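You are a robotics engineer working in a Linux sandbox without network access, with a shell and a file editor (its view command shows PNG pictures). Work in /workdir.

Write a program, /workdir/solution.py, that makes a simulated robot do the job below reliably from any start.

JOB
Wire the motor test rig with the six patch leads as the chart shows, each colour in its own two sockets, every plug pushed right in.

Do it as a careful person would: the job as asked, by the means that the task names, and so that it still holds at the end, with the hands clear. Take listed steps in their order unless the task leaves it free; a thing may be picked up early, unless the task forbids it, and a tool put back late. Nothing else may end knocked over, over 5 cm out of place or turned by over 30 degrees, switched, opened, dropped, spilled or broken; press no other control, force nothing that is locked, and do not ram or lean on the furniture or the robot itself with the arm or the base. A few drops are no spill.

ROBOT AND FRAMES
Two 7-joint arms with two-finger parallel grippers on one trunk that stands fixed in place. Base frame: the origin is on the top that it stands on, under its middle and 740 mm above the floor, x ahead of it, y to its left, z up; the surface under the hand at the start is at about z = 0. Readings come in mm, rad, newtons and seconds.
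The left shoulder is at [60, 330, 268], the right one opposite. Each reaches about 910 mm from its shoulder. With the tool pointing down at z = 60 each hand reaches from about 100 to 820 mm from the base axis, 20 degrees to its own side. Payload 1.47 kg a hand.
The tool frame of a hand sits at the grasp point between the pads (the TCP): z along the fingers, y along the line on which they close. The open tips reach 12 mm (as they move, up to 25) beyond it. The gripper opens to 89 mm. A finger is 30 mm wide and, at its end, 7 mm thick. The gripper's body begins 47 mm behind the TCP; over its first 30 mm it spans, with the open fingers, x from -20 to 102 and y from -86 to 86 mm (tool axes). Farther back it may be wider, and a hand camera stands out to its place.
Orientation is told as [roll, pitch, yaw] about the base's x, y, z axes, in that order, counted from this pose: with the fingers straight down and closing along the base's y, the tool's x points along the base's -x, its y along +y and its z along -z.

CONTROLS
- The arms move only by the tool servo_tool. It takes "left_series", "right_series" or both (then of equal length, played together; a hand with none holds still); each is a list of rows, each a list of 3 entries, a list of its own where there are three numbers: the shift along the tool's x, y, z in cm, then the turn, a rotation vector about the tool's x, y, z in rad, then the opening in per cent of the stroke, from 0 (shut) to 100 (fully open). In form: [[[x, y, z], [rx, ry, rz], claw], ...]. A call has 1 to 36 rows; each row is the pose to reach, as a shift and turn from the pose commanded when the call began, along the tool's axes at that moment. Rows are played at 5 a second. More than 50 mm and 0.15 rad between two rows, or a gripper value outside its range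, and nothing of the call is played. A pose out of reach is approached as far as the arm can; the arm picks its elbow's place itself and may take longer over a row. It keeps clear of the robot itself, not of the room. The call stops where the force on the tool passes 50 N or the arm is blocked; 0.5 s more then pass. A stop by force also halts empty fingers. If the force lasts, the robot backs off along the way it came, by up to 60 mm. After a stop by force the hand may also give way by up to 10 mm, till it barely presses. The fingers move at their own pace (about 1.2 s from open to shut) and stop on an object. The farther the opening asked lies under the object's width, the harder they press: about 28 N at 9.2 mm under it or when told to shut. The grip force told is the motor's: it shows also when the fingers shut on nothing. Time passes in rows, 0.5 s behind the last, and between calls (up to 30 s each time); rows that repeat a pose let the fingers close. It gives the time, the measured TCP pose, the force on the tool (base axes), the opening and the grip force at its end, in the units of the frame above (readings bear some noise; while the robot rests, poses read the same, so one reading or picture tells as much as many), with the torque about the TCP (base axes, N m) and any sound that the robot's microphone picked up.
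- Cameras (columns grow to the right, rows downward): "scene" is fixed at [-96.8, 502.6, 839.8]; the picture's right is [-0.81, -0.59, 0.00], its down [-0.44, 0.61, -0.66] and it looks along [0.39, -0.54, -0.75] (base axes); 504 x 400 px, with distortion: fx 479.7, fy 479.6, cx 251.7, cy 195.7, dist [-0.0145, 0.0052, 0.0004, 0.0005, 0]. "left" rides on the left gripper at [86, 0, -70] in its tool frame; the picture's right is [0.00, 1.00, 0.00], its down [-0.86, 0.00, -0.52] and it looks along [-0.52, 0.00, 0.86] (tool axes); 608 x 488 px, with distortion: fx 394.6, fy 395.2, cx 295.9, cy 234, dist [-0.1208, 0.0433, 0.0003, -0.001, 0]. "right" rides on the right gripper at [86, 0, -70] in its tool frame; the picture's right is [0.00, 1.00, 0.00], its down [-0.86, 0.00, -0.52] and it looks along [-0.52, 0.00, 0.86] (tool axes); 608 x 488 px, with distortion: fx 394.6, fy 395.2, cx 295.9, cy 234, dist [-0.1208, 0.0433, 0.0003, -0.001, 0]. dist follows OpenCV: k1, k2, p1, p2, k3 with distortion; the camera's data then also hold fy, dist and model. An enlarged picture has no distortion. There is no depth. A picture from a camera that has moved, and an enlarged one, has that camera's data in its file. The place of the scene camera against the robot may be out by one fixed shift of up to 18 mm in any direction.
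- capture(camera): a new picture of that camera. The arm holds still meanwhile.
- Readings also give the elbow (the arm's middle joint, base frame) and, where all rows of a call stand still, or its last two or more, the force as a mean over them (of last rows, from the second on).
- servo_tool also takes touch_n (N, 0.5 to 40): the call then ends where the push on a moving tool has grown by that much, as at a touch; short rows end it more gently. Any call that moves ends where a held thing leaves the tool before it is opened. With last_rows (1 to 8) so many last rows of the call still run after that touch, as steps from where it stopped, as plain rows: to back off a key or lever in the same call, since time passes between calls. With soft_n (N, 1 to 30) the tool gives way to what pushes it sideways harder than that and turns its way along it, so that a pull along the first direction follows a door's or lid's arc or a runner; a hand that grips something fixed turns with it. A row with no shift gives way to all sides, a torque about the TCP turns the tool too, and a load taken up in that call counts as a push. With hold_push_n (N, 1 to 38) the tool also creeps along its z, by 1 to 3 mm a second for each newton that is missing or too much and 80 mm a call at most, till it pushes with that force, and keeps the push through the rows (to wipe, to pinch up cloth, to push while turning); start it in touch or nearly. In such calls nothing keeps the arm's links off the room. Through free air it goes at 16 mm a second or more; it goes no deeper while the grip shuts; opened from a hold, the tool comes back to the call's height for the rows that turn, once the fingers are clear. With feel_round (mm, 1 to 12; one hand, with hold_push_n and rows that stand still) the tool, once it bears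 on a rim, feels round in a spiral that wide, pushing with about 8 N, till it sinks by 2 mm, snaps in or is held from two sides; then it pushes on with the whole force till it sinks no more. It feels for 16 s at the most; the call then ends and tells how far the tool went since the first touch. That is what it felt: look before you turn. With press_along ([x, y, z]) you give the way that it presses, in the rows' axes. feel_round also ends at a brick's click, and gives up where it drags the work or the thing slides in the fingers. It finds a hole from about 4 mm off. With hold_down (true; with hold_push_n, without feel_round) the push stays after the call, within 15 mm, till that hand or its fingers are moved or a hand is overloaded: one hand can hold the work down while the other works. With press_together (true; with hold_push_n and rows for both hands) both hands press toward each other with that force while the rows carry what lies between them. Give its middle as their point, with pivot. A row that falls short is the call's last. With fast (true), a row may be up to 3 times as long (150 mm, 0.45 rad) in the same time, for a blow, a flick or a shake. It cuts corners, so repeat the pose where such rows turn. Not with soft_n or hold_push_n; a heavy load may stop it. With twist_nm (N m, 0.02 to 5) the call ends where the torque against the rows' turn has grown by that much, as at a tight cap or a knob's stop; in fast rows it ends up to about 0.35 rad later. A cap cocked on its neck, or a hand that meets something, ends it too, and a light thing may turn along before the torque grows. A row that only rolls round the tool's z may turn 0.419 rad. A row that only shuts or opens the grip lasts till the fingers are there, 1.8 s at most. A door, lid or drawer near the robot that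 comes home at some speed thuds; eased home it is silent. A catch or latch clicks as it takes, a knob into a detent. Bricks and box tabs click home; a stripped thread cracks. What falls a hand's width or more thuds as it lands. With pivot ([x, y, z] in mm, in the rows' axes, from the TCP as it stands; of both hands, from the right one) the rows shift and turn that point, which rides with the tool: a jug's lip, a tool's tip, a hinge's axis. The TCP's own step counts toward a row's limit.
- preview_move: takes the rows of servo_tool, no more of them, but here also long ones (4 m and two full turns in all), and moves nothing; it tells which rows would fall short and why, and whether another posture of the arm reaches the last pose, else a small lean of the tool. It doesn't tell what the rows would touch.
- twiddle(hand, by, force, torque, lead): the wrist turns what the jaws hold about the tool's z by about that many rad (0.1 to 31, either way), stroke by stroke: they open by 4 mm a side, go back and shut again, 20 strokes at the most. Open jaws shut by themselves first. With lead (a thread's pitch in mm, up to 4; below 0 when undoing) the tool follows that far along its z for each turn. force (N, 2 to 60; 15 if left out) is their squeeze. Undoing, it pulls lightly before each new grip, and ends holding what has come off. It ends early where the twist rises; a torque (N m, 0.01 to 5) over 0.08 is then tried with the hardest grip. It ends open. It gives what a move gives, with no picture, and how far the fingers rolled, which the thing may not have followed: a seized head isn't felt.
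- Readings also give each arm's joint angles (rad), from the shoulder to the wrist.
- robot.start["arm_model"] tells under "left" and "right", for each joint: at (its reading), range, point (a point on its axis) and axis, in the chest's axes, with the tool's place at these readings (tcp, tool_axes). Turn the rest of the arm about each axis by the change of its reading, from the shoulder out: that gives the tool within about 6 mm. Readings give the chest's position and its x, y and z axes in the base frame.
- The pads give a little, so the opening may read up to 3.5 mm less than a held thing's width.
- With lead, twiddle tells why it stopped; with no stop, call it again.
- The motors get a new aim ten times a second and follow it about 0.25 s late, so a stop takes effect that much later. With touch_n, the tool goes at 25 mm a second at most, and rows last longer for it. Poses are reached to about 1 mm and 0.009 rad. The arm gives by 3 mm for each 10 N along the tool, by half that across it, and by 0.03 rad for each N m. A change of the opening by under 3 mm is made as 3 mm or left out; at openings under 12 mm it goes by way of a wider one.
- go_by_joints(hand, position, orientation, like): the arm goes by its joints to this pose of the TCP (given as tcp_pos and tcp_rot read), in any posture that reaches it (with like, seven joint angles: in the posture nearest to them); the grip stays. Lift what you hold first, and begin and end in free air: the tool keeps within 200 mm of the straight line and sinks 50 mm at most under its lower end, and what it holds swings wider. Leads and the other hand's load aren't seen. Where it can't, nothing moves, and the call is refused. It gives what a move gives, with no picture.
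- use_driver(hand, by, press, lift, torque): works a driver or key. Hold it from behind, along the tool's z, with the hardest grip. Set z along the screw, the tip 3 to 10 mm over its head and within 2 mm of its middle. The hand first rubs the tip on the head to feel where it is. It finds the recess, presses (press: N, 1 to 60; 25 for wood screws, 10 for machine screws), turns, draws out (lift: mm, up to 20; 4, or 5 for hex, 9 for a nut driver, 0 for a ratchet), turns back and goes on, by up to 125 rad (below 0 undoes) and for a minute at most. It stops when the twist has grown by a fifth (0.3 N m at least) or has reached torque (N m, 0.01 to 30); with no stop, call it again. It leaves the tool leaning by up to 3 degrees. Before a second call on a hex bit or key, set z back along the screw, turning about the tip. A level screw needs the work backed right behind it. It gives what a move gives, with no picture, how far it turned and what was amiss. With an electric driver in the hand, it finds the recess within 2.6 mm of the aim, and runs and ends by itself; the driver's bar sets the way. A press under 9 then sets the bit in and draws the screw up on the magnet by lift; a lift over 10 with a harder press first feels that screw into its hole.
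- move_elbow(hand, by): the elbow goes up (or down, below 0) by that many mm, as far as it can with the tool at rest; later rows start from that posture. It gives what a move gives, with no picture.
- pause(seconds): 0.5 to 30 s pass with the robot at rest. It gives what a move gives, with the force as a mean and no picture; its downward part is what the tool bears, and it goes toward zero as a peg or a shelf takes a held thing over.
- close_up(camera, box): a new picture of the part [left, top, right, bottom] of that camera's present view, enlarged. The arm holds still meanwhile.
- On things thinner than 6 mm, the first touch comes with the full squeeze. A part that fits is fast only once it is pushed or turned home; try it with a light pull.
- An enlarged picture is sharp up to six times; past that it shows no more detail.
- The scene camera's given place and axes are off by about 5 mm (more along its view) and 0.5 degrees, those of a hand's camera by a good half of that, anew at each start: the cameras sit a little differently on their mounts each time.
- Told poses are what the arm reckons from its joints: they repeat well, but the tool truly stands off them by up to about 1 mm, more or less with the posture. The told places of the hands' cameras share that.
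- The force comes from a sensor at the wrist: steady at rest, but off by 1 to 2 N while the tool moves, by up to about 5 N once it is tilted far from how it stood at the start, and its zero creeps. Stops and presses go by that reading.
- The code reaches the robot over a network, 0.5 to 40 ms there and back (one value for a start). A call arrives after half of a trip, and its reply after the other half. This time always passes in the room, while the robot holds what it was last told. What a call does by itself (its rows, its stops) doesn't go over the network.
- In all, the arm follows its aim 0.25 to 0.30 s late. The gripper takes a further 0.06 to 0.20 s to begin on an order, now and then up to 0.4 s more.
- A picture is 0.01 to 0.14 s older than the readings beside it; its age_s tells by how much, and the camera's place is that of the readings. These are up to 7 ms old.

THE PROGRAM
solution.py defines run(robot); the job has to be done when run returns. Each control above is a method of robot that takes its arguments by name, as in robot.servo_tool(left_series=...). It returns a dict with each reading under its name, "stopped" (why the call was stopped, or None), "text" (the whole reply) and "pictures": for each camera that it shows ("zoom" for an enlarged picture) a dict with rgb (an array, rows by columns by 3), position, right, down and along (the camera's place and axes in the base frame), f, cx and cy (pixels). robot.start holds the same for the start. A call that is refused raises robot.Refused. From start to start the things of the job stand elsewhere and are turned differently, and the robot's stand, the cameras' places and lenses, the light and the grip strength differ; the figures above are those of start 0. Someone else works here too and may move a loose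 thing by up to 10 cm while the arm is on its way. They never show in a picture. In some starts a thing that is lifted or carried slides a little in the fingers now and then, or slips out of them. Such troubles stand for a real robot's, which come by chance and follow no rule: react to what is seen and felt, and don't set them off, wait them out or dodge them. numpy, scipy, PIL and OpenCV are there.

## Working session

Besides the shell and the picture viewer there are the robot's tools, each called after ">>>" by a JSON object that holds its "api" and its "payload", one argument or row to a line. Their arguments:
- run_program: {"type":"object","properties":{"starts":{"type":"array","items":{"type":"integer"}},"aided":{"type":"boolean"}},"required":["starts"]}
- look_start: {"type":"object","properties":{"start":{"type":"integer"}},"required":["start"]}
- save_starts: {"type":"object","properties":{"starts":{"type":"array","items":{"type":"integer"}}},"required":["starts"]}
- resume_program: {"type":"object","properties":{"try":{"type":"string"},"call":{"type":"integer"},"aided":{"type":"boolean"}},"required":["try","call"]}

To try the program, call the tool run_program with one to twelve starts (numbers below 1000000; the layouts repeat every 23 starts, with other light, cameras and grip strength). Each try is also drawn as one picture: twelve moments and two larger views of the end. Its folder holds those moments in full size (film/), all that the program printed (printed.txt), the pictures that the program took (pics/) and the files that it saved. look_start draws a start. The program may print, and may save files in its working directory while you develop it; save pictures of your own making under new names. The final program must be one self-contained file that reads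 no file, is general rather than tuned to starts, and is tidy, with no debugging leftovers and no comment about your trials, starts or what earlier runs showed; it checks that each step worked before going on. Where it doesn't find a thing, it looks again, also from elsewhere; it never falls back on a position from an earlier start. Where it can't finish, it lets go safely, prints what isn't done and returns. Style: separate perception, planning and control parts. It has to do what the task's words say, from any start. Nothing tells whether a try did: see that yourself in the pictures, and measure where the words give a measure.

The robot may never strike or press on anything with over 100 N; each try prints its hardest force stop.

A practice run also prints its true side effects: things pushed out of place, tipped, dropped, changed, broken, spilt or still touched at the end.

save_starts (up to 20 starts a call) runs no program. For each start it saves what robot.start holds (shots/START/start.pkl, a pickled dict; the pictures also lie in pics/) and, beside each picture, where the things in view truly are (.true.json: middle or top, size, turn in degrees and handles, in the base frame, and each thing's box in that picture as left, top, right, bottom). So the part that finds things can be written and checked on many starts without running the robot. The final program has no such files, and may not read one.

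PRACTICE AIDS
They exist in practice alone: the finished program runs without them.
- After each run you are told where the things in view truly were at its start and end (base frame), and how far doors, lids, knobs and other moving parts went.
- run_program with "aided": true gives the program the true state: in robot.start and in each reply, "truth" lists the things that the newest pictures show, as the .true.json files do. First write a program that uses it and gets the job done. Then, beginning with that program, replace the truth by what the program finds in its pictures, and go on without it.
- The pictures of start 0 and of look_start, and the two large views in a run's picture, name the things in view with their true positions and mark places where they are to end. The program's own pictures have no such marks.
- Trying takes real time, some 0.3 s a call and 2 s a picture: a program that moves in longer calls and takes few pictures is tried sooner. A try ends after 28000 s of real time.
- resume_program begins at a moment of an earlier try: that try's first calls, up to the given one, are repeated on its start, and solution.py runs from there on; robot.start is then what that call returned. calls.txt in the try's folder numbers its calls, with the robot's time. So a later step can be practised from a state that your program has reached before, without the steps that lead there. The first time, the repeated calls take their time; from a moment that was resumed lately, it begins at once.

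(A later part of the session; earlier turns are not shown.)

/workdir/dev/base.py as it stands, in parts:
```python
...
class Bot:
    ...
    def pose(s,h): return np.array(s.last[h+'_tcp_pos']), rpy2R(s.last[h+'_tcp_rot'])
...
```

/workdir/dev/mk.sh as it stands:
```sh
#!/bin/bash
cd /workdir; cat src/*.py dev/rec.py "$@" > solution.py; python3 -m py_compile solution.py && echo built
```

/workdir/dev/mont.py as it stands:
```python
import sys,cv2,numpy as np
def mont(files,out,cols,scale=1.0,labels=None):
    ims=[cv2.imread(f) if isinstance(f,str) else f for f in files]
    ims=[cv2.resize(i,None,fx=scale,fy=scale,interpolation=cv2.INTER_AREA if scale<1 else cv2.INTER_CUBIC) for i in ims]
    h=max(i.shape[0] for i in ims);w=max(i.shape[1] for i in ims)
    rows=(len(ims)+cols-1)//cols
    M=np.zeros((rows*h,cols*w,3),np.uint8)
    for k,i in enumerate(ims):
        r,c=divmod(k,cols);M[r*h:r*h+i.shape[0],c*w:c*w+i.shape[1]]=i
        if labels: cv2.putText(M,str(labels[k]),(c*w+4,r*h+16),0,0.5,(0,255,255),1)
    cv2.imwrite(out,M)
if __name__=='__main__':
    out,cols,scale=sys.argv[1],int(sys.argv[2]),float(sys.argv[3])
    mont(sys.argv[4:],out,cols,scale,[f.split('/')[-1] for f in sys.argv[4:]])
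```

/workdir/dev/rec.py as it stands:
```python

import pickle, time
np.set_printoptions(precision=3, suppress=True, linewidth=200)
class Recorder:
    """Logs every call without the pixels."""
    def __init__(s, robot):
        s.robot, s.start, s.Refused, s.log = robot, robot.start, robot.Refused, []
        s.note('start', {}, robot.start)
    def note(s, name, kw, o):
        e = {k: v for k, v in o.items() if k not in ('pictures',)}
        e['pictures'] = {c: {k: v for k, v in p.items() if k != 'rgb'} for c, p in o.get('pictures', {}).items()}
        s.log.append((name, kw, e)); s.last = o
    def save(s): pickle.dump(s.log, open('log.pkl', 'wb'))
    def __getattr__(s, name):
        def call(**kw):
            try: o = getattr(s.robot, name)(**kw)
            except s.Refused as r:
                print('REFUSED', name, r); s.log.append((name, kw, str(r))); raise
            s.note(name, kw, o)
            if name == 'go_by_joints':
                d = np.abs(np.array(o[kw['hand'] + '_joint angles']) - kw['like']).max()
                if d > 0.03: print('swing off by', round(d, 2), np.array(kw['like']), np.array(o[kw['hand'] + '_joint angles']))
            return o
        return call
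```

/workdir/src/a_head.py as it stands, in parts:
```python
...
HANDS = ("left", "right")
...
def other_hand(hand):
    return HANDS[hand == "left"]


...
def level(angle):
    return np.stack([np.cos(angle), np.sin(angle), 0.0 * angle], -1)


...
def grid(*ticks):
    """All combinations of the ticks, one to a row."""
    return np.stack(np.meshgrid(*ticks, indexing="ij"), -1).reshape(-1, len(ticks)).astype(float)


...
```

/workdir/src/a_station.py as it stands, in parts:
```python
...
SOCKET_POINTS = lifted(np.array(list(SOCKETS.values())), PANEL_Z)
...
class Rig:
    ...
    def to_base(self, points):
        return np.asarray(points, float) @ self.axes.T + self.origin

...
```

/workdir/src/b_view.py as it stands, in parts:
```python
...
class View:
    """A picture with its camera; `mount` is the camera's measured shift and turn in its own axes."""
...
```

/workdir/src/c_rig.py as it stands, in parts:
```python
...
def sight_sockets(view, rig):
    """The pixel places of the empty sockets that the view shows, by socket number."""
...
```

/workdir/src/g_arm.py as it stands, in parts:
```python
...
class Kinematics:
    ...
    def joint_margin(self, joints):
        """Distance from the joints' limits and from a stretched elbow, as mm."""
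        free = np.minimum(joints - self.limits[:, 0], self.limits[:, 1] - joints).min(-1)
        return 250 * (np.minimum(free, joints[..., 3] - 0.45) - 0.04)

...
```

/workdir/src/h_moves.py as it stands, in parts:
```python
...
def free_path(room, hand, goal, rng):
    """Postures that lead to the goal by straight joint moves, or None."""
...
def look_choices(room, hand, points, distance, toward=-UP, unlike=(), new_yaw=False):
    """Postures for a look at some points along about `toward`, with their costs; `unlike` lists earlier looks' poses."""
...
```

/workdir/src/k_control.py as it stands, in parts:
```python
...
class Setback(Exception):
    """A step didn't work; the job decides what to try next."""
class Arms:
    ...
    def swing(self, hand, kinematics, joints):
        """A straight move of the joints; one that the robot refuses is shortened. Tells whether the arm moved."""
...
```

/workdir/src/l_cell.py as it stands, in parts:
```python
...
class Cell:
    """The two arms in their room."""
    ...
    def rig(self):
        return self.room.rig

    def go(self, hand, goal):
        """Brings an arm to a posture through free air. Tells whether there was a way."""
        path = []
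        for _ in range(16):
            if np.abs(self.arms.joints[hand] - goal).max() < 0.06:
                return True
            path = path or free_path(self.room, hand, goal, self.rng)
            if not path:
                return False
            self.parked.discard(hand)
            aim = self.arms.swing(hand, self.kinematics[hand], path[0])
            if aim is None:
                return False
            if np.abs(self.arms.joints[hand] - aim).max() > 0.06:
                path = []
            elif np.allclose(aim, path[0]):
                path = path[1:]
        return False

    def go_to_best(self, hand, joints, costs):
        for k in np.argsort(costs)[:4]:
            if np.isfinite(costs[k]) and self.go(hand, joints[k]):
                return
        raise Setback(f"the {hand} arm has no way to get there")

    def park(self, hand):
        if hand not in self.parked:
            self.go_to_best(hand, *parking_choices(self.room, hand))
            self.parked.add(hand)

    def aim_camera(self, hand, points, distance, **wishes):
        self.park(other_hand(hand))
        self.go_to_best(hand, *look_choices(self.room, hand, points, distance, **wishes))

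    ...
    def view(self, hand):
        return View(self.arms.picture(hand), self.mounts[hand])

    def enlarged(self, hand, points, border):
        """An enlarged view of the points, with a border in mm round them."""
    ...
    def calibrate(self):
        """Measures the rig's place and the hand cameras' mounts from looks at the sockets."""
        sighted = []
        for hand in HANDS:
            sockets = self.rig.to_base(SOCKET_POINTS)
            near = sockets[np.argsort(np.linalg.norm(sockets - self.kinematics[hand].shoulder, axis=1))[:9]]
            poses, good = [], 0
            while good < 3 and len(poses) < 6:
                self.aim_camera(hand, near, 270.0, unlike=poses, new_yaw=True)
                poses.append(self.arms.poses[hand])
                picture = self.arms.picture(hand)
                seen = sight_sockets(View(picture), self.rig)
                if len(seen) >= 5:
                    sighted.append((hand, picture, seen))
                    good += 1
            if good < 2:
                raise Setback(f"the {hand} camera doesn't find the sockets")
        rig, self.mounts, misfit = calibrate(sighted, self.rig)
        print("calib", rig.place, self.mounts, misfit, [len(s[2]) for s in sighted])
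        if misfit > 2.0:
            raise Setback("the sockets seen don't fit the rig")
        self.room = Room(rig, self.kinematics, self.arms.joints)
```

>>> {"api": "run_program", "payload": {
  "starts": [0,14],
  "aided": true
}}

```text
start 0: the program ran to its end; ended at 82 s after 86 calls; force stops 0; side effects: none; picture: runs/022_start0/film.png
truly, at the start (base frame, mm): red patch lead middle [272.0, 312.0, 24.0]; red banana plug middle [373.0, 315.0, 26.0], turned -178.0 degrees; black patch lead middle [406.0, 225.0, 17.0]; black banana plug middle [314.0, 255.0, 26.0], turned -5.0 degrees; black banana plug middle [472.0, 203.0, 6.0], turned -103.0 degrees; white patch lead middle [330.0, 285.0, 24.0]; white banana plug middle [230.0, 289.0, 24.0], turned 0.0 degrees; white banana plug middle [430.0, 289.0, 24.0], turned 180.0 degrees; yellow patch lead middle [330.0, -323.0, 24.0]; yellow banana plug middle [230.0, -319.0, 24.0], turned 0.0 degrees; yellow banana plug middle [430.0, -319.0, 24.0], turned 180.0 degrees; blue patch lead middle [356.0, -329.0, 26.0]; blue banana plug middle [304.0, -309.0, 26.0], turned 50.0 degrees; blue banana plug middle [351.0, -294.0, 26.0], turned -32.0 degrees; green patch lead middle [391.0, -347.0, 29.0]; green banana plug middle [293.0, -369.0, 27.0], turned 13.0 degrees
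truly, at the end (base frame, mm): red patch lead middle [272.0, 312.0, 24.0]; red banana plug middle [175.0, 304.0, 9.0], turned 41.0 degrees; red banana plug middle [373.0, 315.0, 26.0], turned -178.0 degrees; black patch lead middle [406.0, 225.0, 17.0]; black banana plug middle [314.0, 255.0, 26.0], turned -5.0 degrees; black banana plug middle [472.0, 203.0, 6.0], turned -103.0 degrees; white patch lead middle [330.0, 285.0, 24.0]; white banana plug middle [230.0, 289.0, 24.0], turned 0.0 degrees; white banana plug middle [430.0, 289.0, 24.0], turned 180.0 degrees; yellow patch lead middle [330.0, -323.0, 24.0]; yellow banana plug middle [230.0, -319.0, 24.0], turned 0.0 degrees; yellow banana plug middle [430.0, -319.0, 24.0], turned 180.0 degrees; blue patch lead middle [356.0, -329.0, 26.0]; blue banana plug middle [304.0, -309.0, 26.0], turned 50.0 degrees; blue banana plug middle [351.0, -294.0, 26.0], turned -32.0 degrees; green patch lead middle [391.0, -347.0, 29.0]
y 0.1 [ 0.618  0.05   0.011  1.995  0.206  1.388 -2.58 ] [ 0.517  0.054  0.115  1.991  0.201  1.391 -2.574]
swing off by 0.1 [ 0.618  0.05   0.011  1.995  0.206  1.388 -2.58 ] [ 0.517  0.054  0.115  1.991  0.201  1.391 -2.574]
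swing off by 0.03 [-0.423 -0.878  1.333  2.283  0.706  1.354  1.17 ] [-0.412 -0.848  1.335  2.285  0.681  1.335  1.196]
calib [329.497 -14.951  -0.001] {'left': array([ 1.776,  2.603, -4.62 , -0.003,  0.001, -0.004]), 'right': array([ 0.743, -3.657, -1.044,  0.001,  0.001, -0.006])} 0.25584865657594946 [10, 10, 10, 11, 12, 10]
swing off by 0.37 [-0.191 -1.531  1.015  2.488  0.665  0.891  0.471] [-0.021 -1.285  0.988  2.52   0.3    0.757  0.744]
swing off by 0.36 [-0.191 -1.531  1.015  2.488  0.665  0.891  0.471] [-0.019 -1.283  0.986  2.522  0.302  0.756  0.744]
swing off by 0.38 [-0.191 -1.531  1.015  2.488  0.665  0.891  0.471] [-0.012 -1.272  0.983  2.524  0.284  0.752  0.756]
swing off by 0.4 [-0.191 -1.531  1.015  2.488  0.665  0.891  0.471] [-0.005 -1.262  0.981  2.524  0.267  0.749  0.768]
swing off by 0.42 [-0.191 -1.531  1.015  2.488  0.665  0.891  0.471] [ 0.002 -1.251  0.977  2.525  0.25   0.747  0.782]
swing off by 0.43 [-0.191 -1.531  1.015  2.488  0.665  0.891  0.471] [ 0.009 -1.243  0.974  2.525  0.232  0.744  0.796]
swing off by 0.46 [-0.191 -1.531  1.015  2.488  0.665  0.891  0.471] [ 0.019 -1.229  0.969  2.527  0.208  0.74   0.815]
swing off by 0.48 [-0.191 -1.531  1.015  2.488  0.665  0.891  0.471] [ 0.028 -1.218  0.965  2.527  0.188  0.738  0.827]
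swing off by 0.49 [-0.191 -1.531  1.015  2.488  0.665  0.891  0.471] [ 0.035 -1.21   0.962  2.527  0.171  0.737  0.841]
swing off by 0.49 [-0.191 -1.531  1.015  2.488  0.665  0.891  0.471] [ 0.035 -1.208  0.962  2.527  0.171  0.737  0.841]
swing off by 0.51 [-0.191 -1.531  1.015  2.488  0.665  0.891  0.471] [ 0.042 -1.199  0.958  2.529  0.154  0.733  0.855]
swing off by 0.53 [-0.191 -1.531  1.015  2.488  0.665  0.891  0.471] [ 0.052 -1.187  0.953  2.529  0.133  0.731  0.871]
swing off by 0.53 [-0.191 -1.531  1.015  2.488  0.665  0.891  0.471] [ 0.051 -1.187  0.955  2.529  0.133  0.731  0.871]
swing off by 0.55 [-0.191 -1.531  1.015  2.488  0.665  0.891  0.471] [ 0.059 -1.178  0.949  2.529  0.115  0.73   0.885]
swing off by 0.57 [-0.191 -1.531  1.015  2.488  0.665  0.891  0.471] [ 0.066 -1.168  0.946  2.529  0.096  0.73   0.899]
swing off by 0.57 [-0.191 -1.531  1.015  2.488  0.665  0.891  0.471] [ 0.066 -1.168  0.946  2.529  0.096  0.73   0.899]
cpu 6.373183542 calls 87

start 14: the program ran to its end; ended at 51 s after 41 calls; force stops 0; side effects: none; picture: runs/022_start14/film.png
truly, at the start (base frame, mm): red patch lead middle [306.0, 3.0, 31.0]; red banana plug middle [297.0, 4.0, 32.0], turned 160.0 degrees; red banana plug middle [337.0, 33.0, 26.0], turned -150.0 degrees; black patch lead middle [218.0, -88.0, 3.0]; black banana plug middle [128.0, -92.0, 12.0], turned 49.0 degrees; black banana plug middle [317.0, -84.0, 15.0], turned -171.0 degrees; white patch lead middle [330.0, -15.0, 24.0]; white banana plug middle [230.0, -11.0, 24.0], turned 0.0 degrees; white banana plug middle [430.0, -11.0, 24.0], turned 180.0 degrees; yellow patch lead middle [330.0, -623.0, 24.0]; yellow banana plug middle [230.0, -619.0, 24.0], turned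 0.0 degrees; yellow banana plug middle [430.0, -619.0, 24.0], turned 180.0 degrees; blue patch lead middle [122.0, -599.0, 11.0]; blue banana plug middle [44.0, -614.0, 10.0], turned -146.0 degrees; blue banana plug middle [218.0, -588.0, 25.0], turned -171.0 degrees; green patch lead middle [226.0, -669.0, 21.0]
truly, at the end (base frame, mm): red patch lead middle [306.0, 3.0, 31.0]; red banana plug middle [297.0, 4.0, 32.0], turned 160.0 degrees; red banana plug middle [337.0, 33.0, 26.0], turned -150.0 degrees; black patch lead middle [218.0, -88.0, 3.0]; black banana plug middle [128.0, -92.0, 12.0], turned 49.0 degrees; black banana plug middle [317.0, -84.0, 15.0], turned -171.0 degrees; white patch lead middle [330.0, -15.0, 24.0]; white banana plug middle [230.0, -11.0, 24.0], turned 0.0 degrees; white banana plug middle [430.0, -11.0, 24.0], turned 180.0 degrees; yellow patch lead middle [330.0, -623.0, 24.0]; yellow banana plug middle [230.0, -619.0, 24.0], turned 0.0 degrees; yellow banana plug middle [430.0, -619.0, 24.0], turned 180.0 degrees; blue patch lead middle [122.0, -599.0, 11.0]; blue banana plug middle [44.0, -614.0, 10.0], turned -146.0 degrees; blue banana plug middle [218.0, -588.0, 25.0], turned -171.0 degrees; green patch lead middle [226.0, -669.0, 21.0]
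swing off by 0.06 [ 1.184  0.552 -0.216  1.43   0.415  1.206 -0.693] [ 1.141  0.543 -0.155  1.438  0.38   1.189 -0.675]
swing off by 0.03 [ 1.604  0.673 -0.63   1.209  0.383  1.375  1.532] [ 1.585  0.663 -0.595  1.211  0.361  1.37   1.545]
swing off by 0.03 [ 0.42  -1.046 -0.278  2.776 -0.244  1.4    0.32 ] [ 0.387 -1.042 -0.257  2.777 -0.223  1.396  0.293]
calib [ 330.472 -314.905    0.006] {'left': array([ 1.96 , -0.374,  5.614, -0.003, -0.001, -0.003]), 'right': array([ 1.1  , -0.894,  1.158, -0.001,  0.002, -0.012])} 0.2771639509798661 [12, 8, 10, 12, 9, 10]
swing off by 2.3 [-0.406 -1.5    0.192  2.739  0.424  1.229  2.813] [ 0.579 -0.874 -0.061  2.344  2.714 -1.073  0.613]
swing off by 1.43 [-0.148 -1.336  0.126  2.636  1.023  0.627  2.238] [ 1.1   -1.077 -0.091  2.265  2.126 -0.806  0.817]
swing off by 0.03 [ 0.468  0.381  0.768  1.454 -0.377  1.744  2.812] [ 0.485  0.368  0.738  1.461 -0.365  1.735  2.803]
cpu 5.879142584 calls 42
```

```bash
cd /workdir && ls -la --time-style=full-iso runs/022_start0/{solution.py,film.png} runs/022_start14/{solution.py,film.png} && ls runs/022_start14/pics/*.png | tail -n 14 && python3 dev/mont.py view/a.png 4 0.72 $(ls runs/022_start14/pics/*.png | tail -n 14)
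```

```text
-rw-r--r-- 1 agent agent 1301567 1970-01-01 00:00:00.000000000 +0000 runs/022_start0/film.png
-rw-r--r-- 1 agent agent   52390 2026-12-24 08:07:08.138442454 +0000 runs/022_start0/solution.py
-rw-r--r-- 1 agent agent 1153660 1970-01-01 00:00:00.000000000 +0000 runs/022_start14/film.png
-rw-r--r-- 1 agent agent   52390 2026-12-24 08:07:08.372497500 +0000 runs/022_start14/solution.py
runs/022_start14/pics/023_right.png
runs/022_start14/pics/024_zoom.png
runs/022_start14/pics/025_zoom.png
runs/022_start14/pics/027_right.png
runs/022_start14/pics/028_zoom.png
runs/022_start14/pics/029_zoom.png
runs/022_start14/pics/036_right.png
runs/022_start14/pics/040_left.png
runs/022_start14/pics/041_zoom.png
runs/022_start14/pics/042_zoom.png
runs/022_start14/pics/044_left.png
runs/022_start14/pics/045_zoom.png
runs/022_start14/pics/046_zoom.png
runs/022_start14/pics/049_left.png
```

View /workdir/view/a.png

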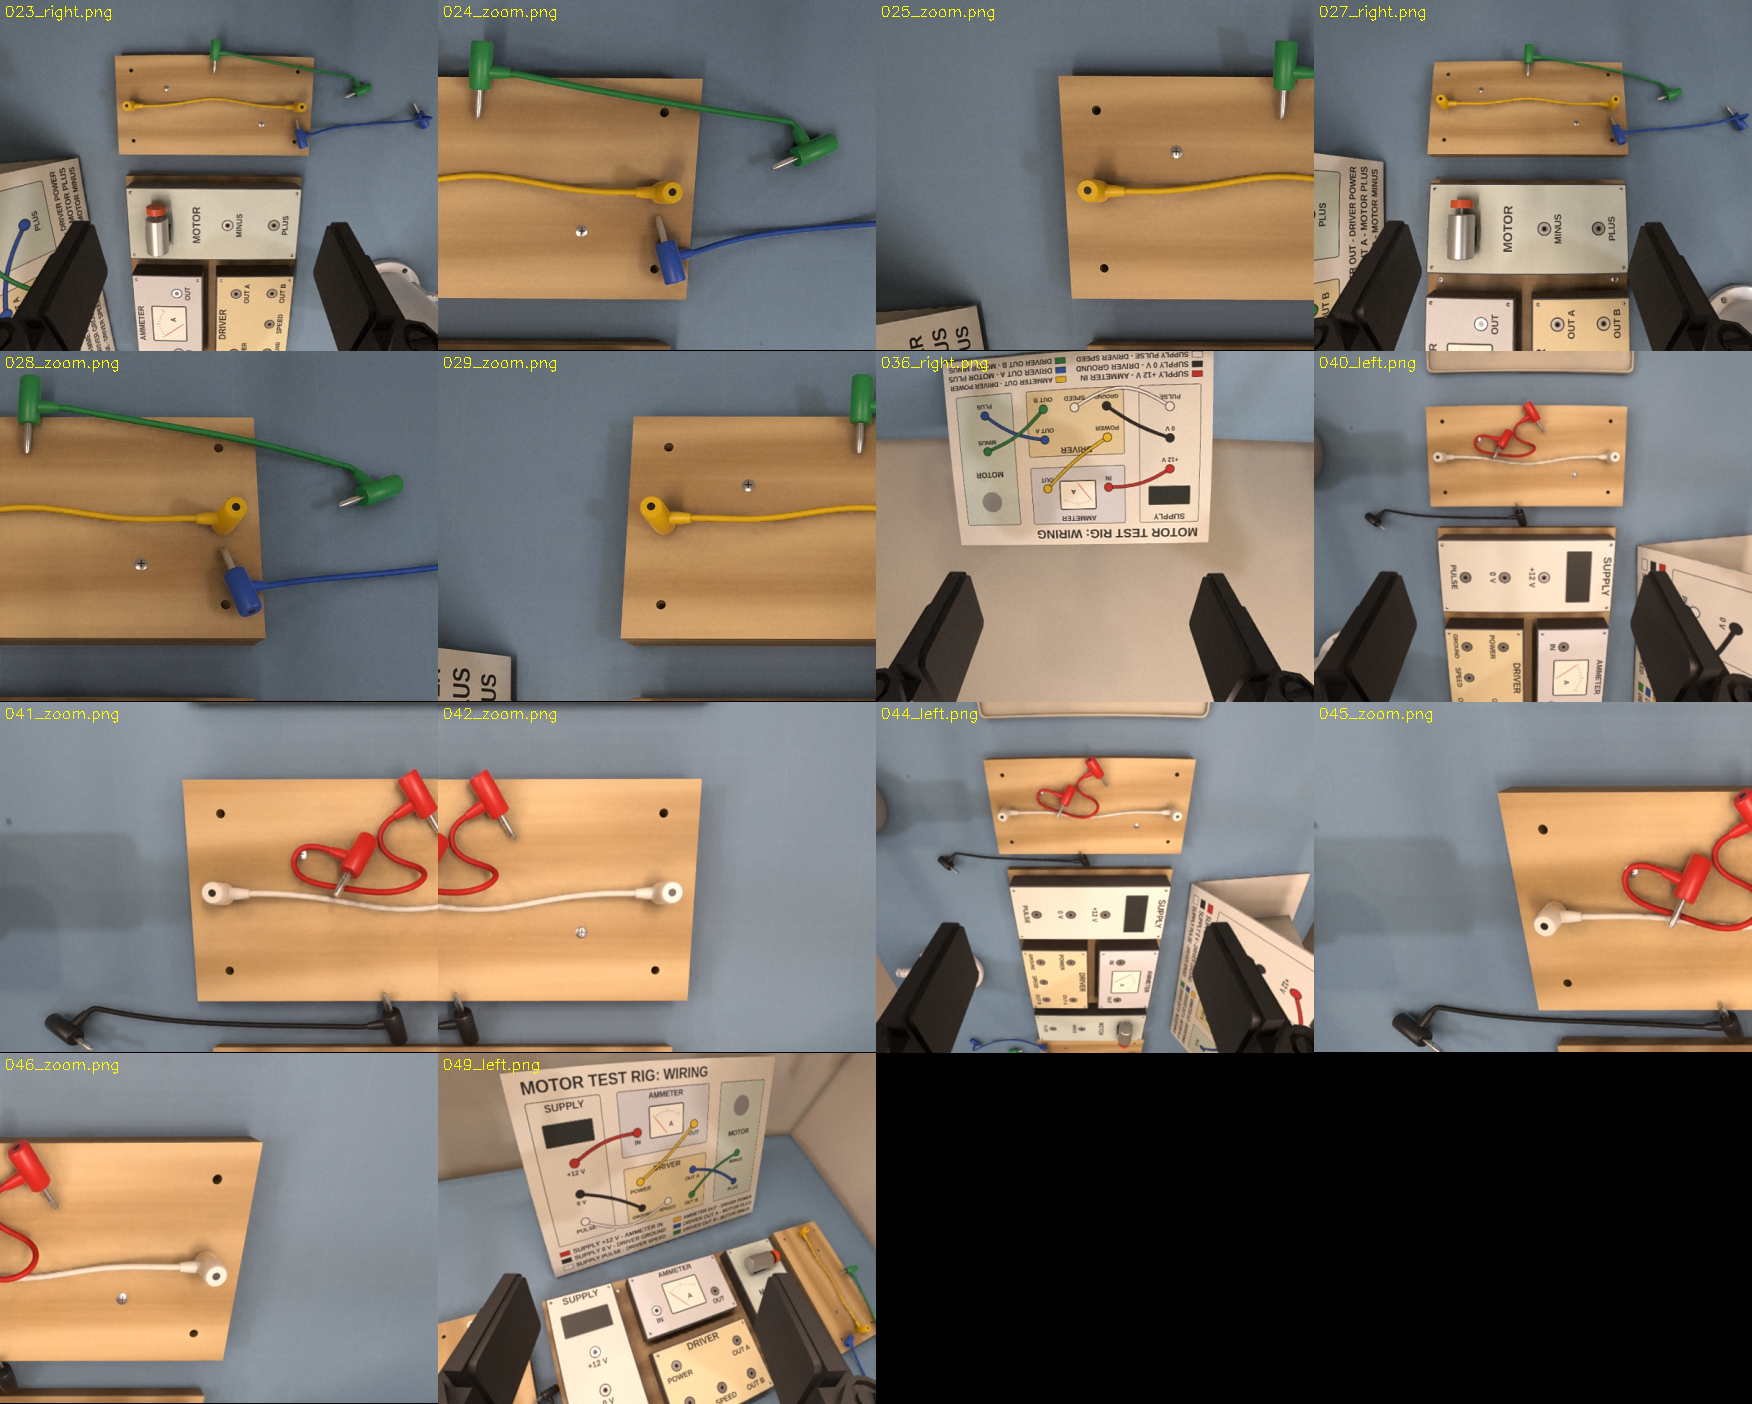

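```bash
cd /workdir && python3 - <<'E'
s=open('src/g_arm.py').read()
s=s.replace('''        """Distance from the joints' limits and from a stretched elbow, as mm."""
        free = np.minimum(joints - self.limits[:, 0], self.limits[:, 1] - joints).min(-1)
        return 250 * (np.minimum(free, joints[..., 3] - 0.45) - 0.04)''','''        """Distance from the joints' limits, a stretched elbow and an upper arm laid far back, as mm."""
        free = np.minimum(joints - self.limits[:, 0], self.limits[:, 1] - joints).min(-1)
        return 250 * (np.minimum.reduce([free, joints[..., 3] - 0.45, joints[..., 1] + 1.35]) - 0.04)''')
open('src/g_arm.py','w').write(s)
s=open('src/l_cell.py').read()
a=s.index('    def go(self'); b=s.index('    def go_to_best')
s=s[:a]+'''    def go(self, hand, goal):
        """Brings an arm through free air to a posture, or to one near it of the same pose. Tells whether it could."""
        path = []
        for _ in range(12):
            if np.abs(self.arms.joints[hand] - goal).max() < 0.01:
                return True
            path = path or free_path(self.room, hand, goal, self.rng)
            if not path:
                return False
            self.parked.discard(hand)
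            aim = self.arms.swing(hand, self.kinematics[hand], path[0])
            if aim is None:
                return False
            off = np.abs(self.arms.joints[hand] - aim).max()
            if np.allclose(aim, goal):
                return off < 0.3
            path = [] if off > 0.06 else path[int(np.allclose(aim, path[0])):]
        return False

'''+s[b:]
a=s.index('        sighted = []'); b=s.index('        rig, self.mounts, misfit')
s=s[:a]+'''        sighted = []
        for hand in HANDS:
            self.park(other_hand(hand))
            sockets = self.rig.to_base(SOCKET_POINTS)
            sockets = sockets[np.argsort(sockets[:, 1] * -np.sign(self.kinematics[hand].shoulder[1]))]
            groups, poses, good = [sockets[:6], sockets[6:], sockets[3:9]], [], 0
            for group in groups + groups[::2]:
                joints, costs = look_choices(self.room, hand, group, 280.0, unlike=poses[-1:], new_yaw=True)
                if good == 3 or costs.min(initial=np.inf) > 10:
                    continue
                self.go_to_best(hand, joints, costs)
                poses.append(self.arms.poses[hand])
                picture = self.arms.picture(hand)
                seen = sight_sockets(View(picture), self.rig)
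                if len(seen) >= 5:
                    sighted.append((hand, picture, seen))
                    good += 1
            if good < 2:
                raise Setback(f"the {hand} camera doesn't find the sockets")
'''+s[b:]
open('src/l_cell.py','w').write(s)
s=open('dev/rec.py').read()
s=s.replace("if d > 0.03:","if d > 0.2:")
open('dev/rec.py','w').write(s)
E
cat > dev/e18.py <<'E'
def run(robot):
    r=Recorder(robot); t0=time.process_time(); marks=[]
    def mark(*a): marks.append((len(r.log)-1,)+a)
    try:
        c=Cell(r); c.calibrate()
        for h,s in (('right',-1),('left',1)):
            zone=c.rig.to_base(grid(np.linspace(-230,230,5),s*np.array([205,305,405]),[15])); plugs={}
            def take():
                for t in r.last.get('truth',[]):
                    if 'plug' in t['name'] and (t['centre'][1]-c.rig.place[1])*s>0: plugs[tuple(t['centre'])]=t
            c.aim_camera(h,zone,380); c.view(h); mark('zone',h); take()
            for x in (-160,0,160): c.enlarged(h,c.rig.to_base(grid([x-110,x+110],s*np.array([205,405]),[15])),5); mark('tile',h); take()
            for p,t in sorted(plugs.items()):
                poses=[]
                for k in range(2):
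                    try: c.aim_camera(h,np.array(p,float),210,unlike=poses)
                    except Setback as e: print('no look',p,e); break
                    poses.append(c.arms.poses[h]); c.enlarged(h,np.array(p,float),45); mark('plug',h,t)
            if h=='left' or True:
                ch=c.room.chart; pts=ch.foot+30*level(ch.yaw)+grid([-200,0,200],[0,150,280])@np.array([ch.left,ch.upward])
                c.aim_camera(h,pts,480,toward=-ch.facing); c.view(h); mark('chart',h)
    except Setback as e: print('SETBACK',e)
    pickle.dump((c.rig.place,c.mounts,marks),open('cal.pkl','wb'))
    r.save()
E
sed -i 's|print("calib", rig.place, self.mounts, misfit, .*|print("calib", rig.place, round(misfit, 2), [len(s[2]) for s in sighted])|' src/l_cell.py; dev/mk.sh dev/e18.py
```

```text
built
```

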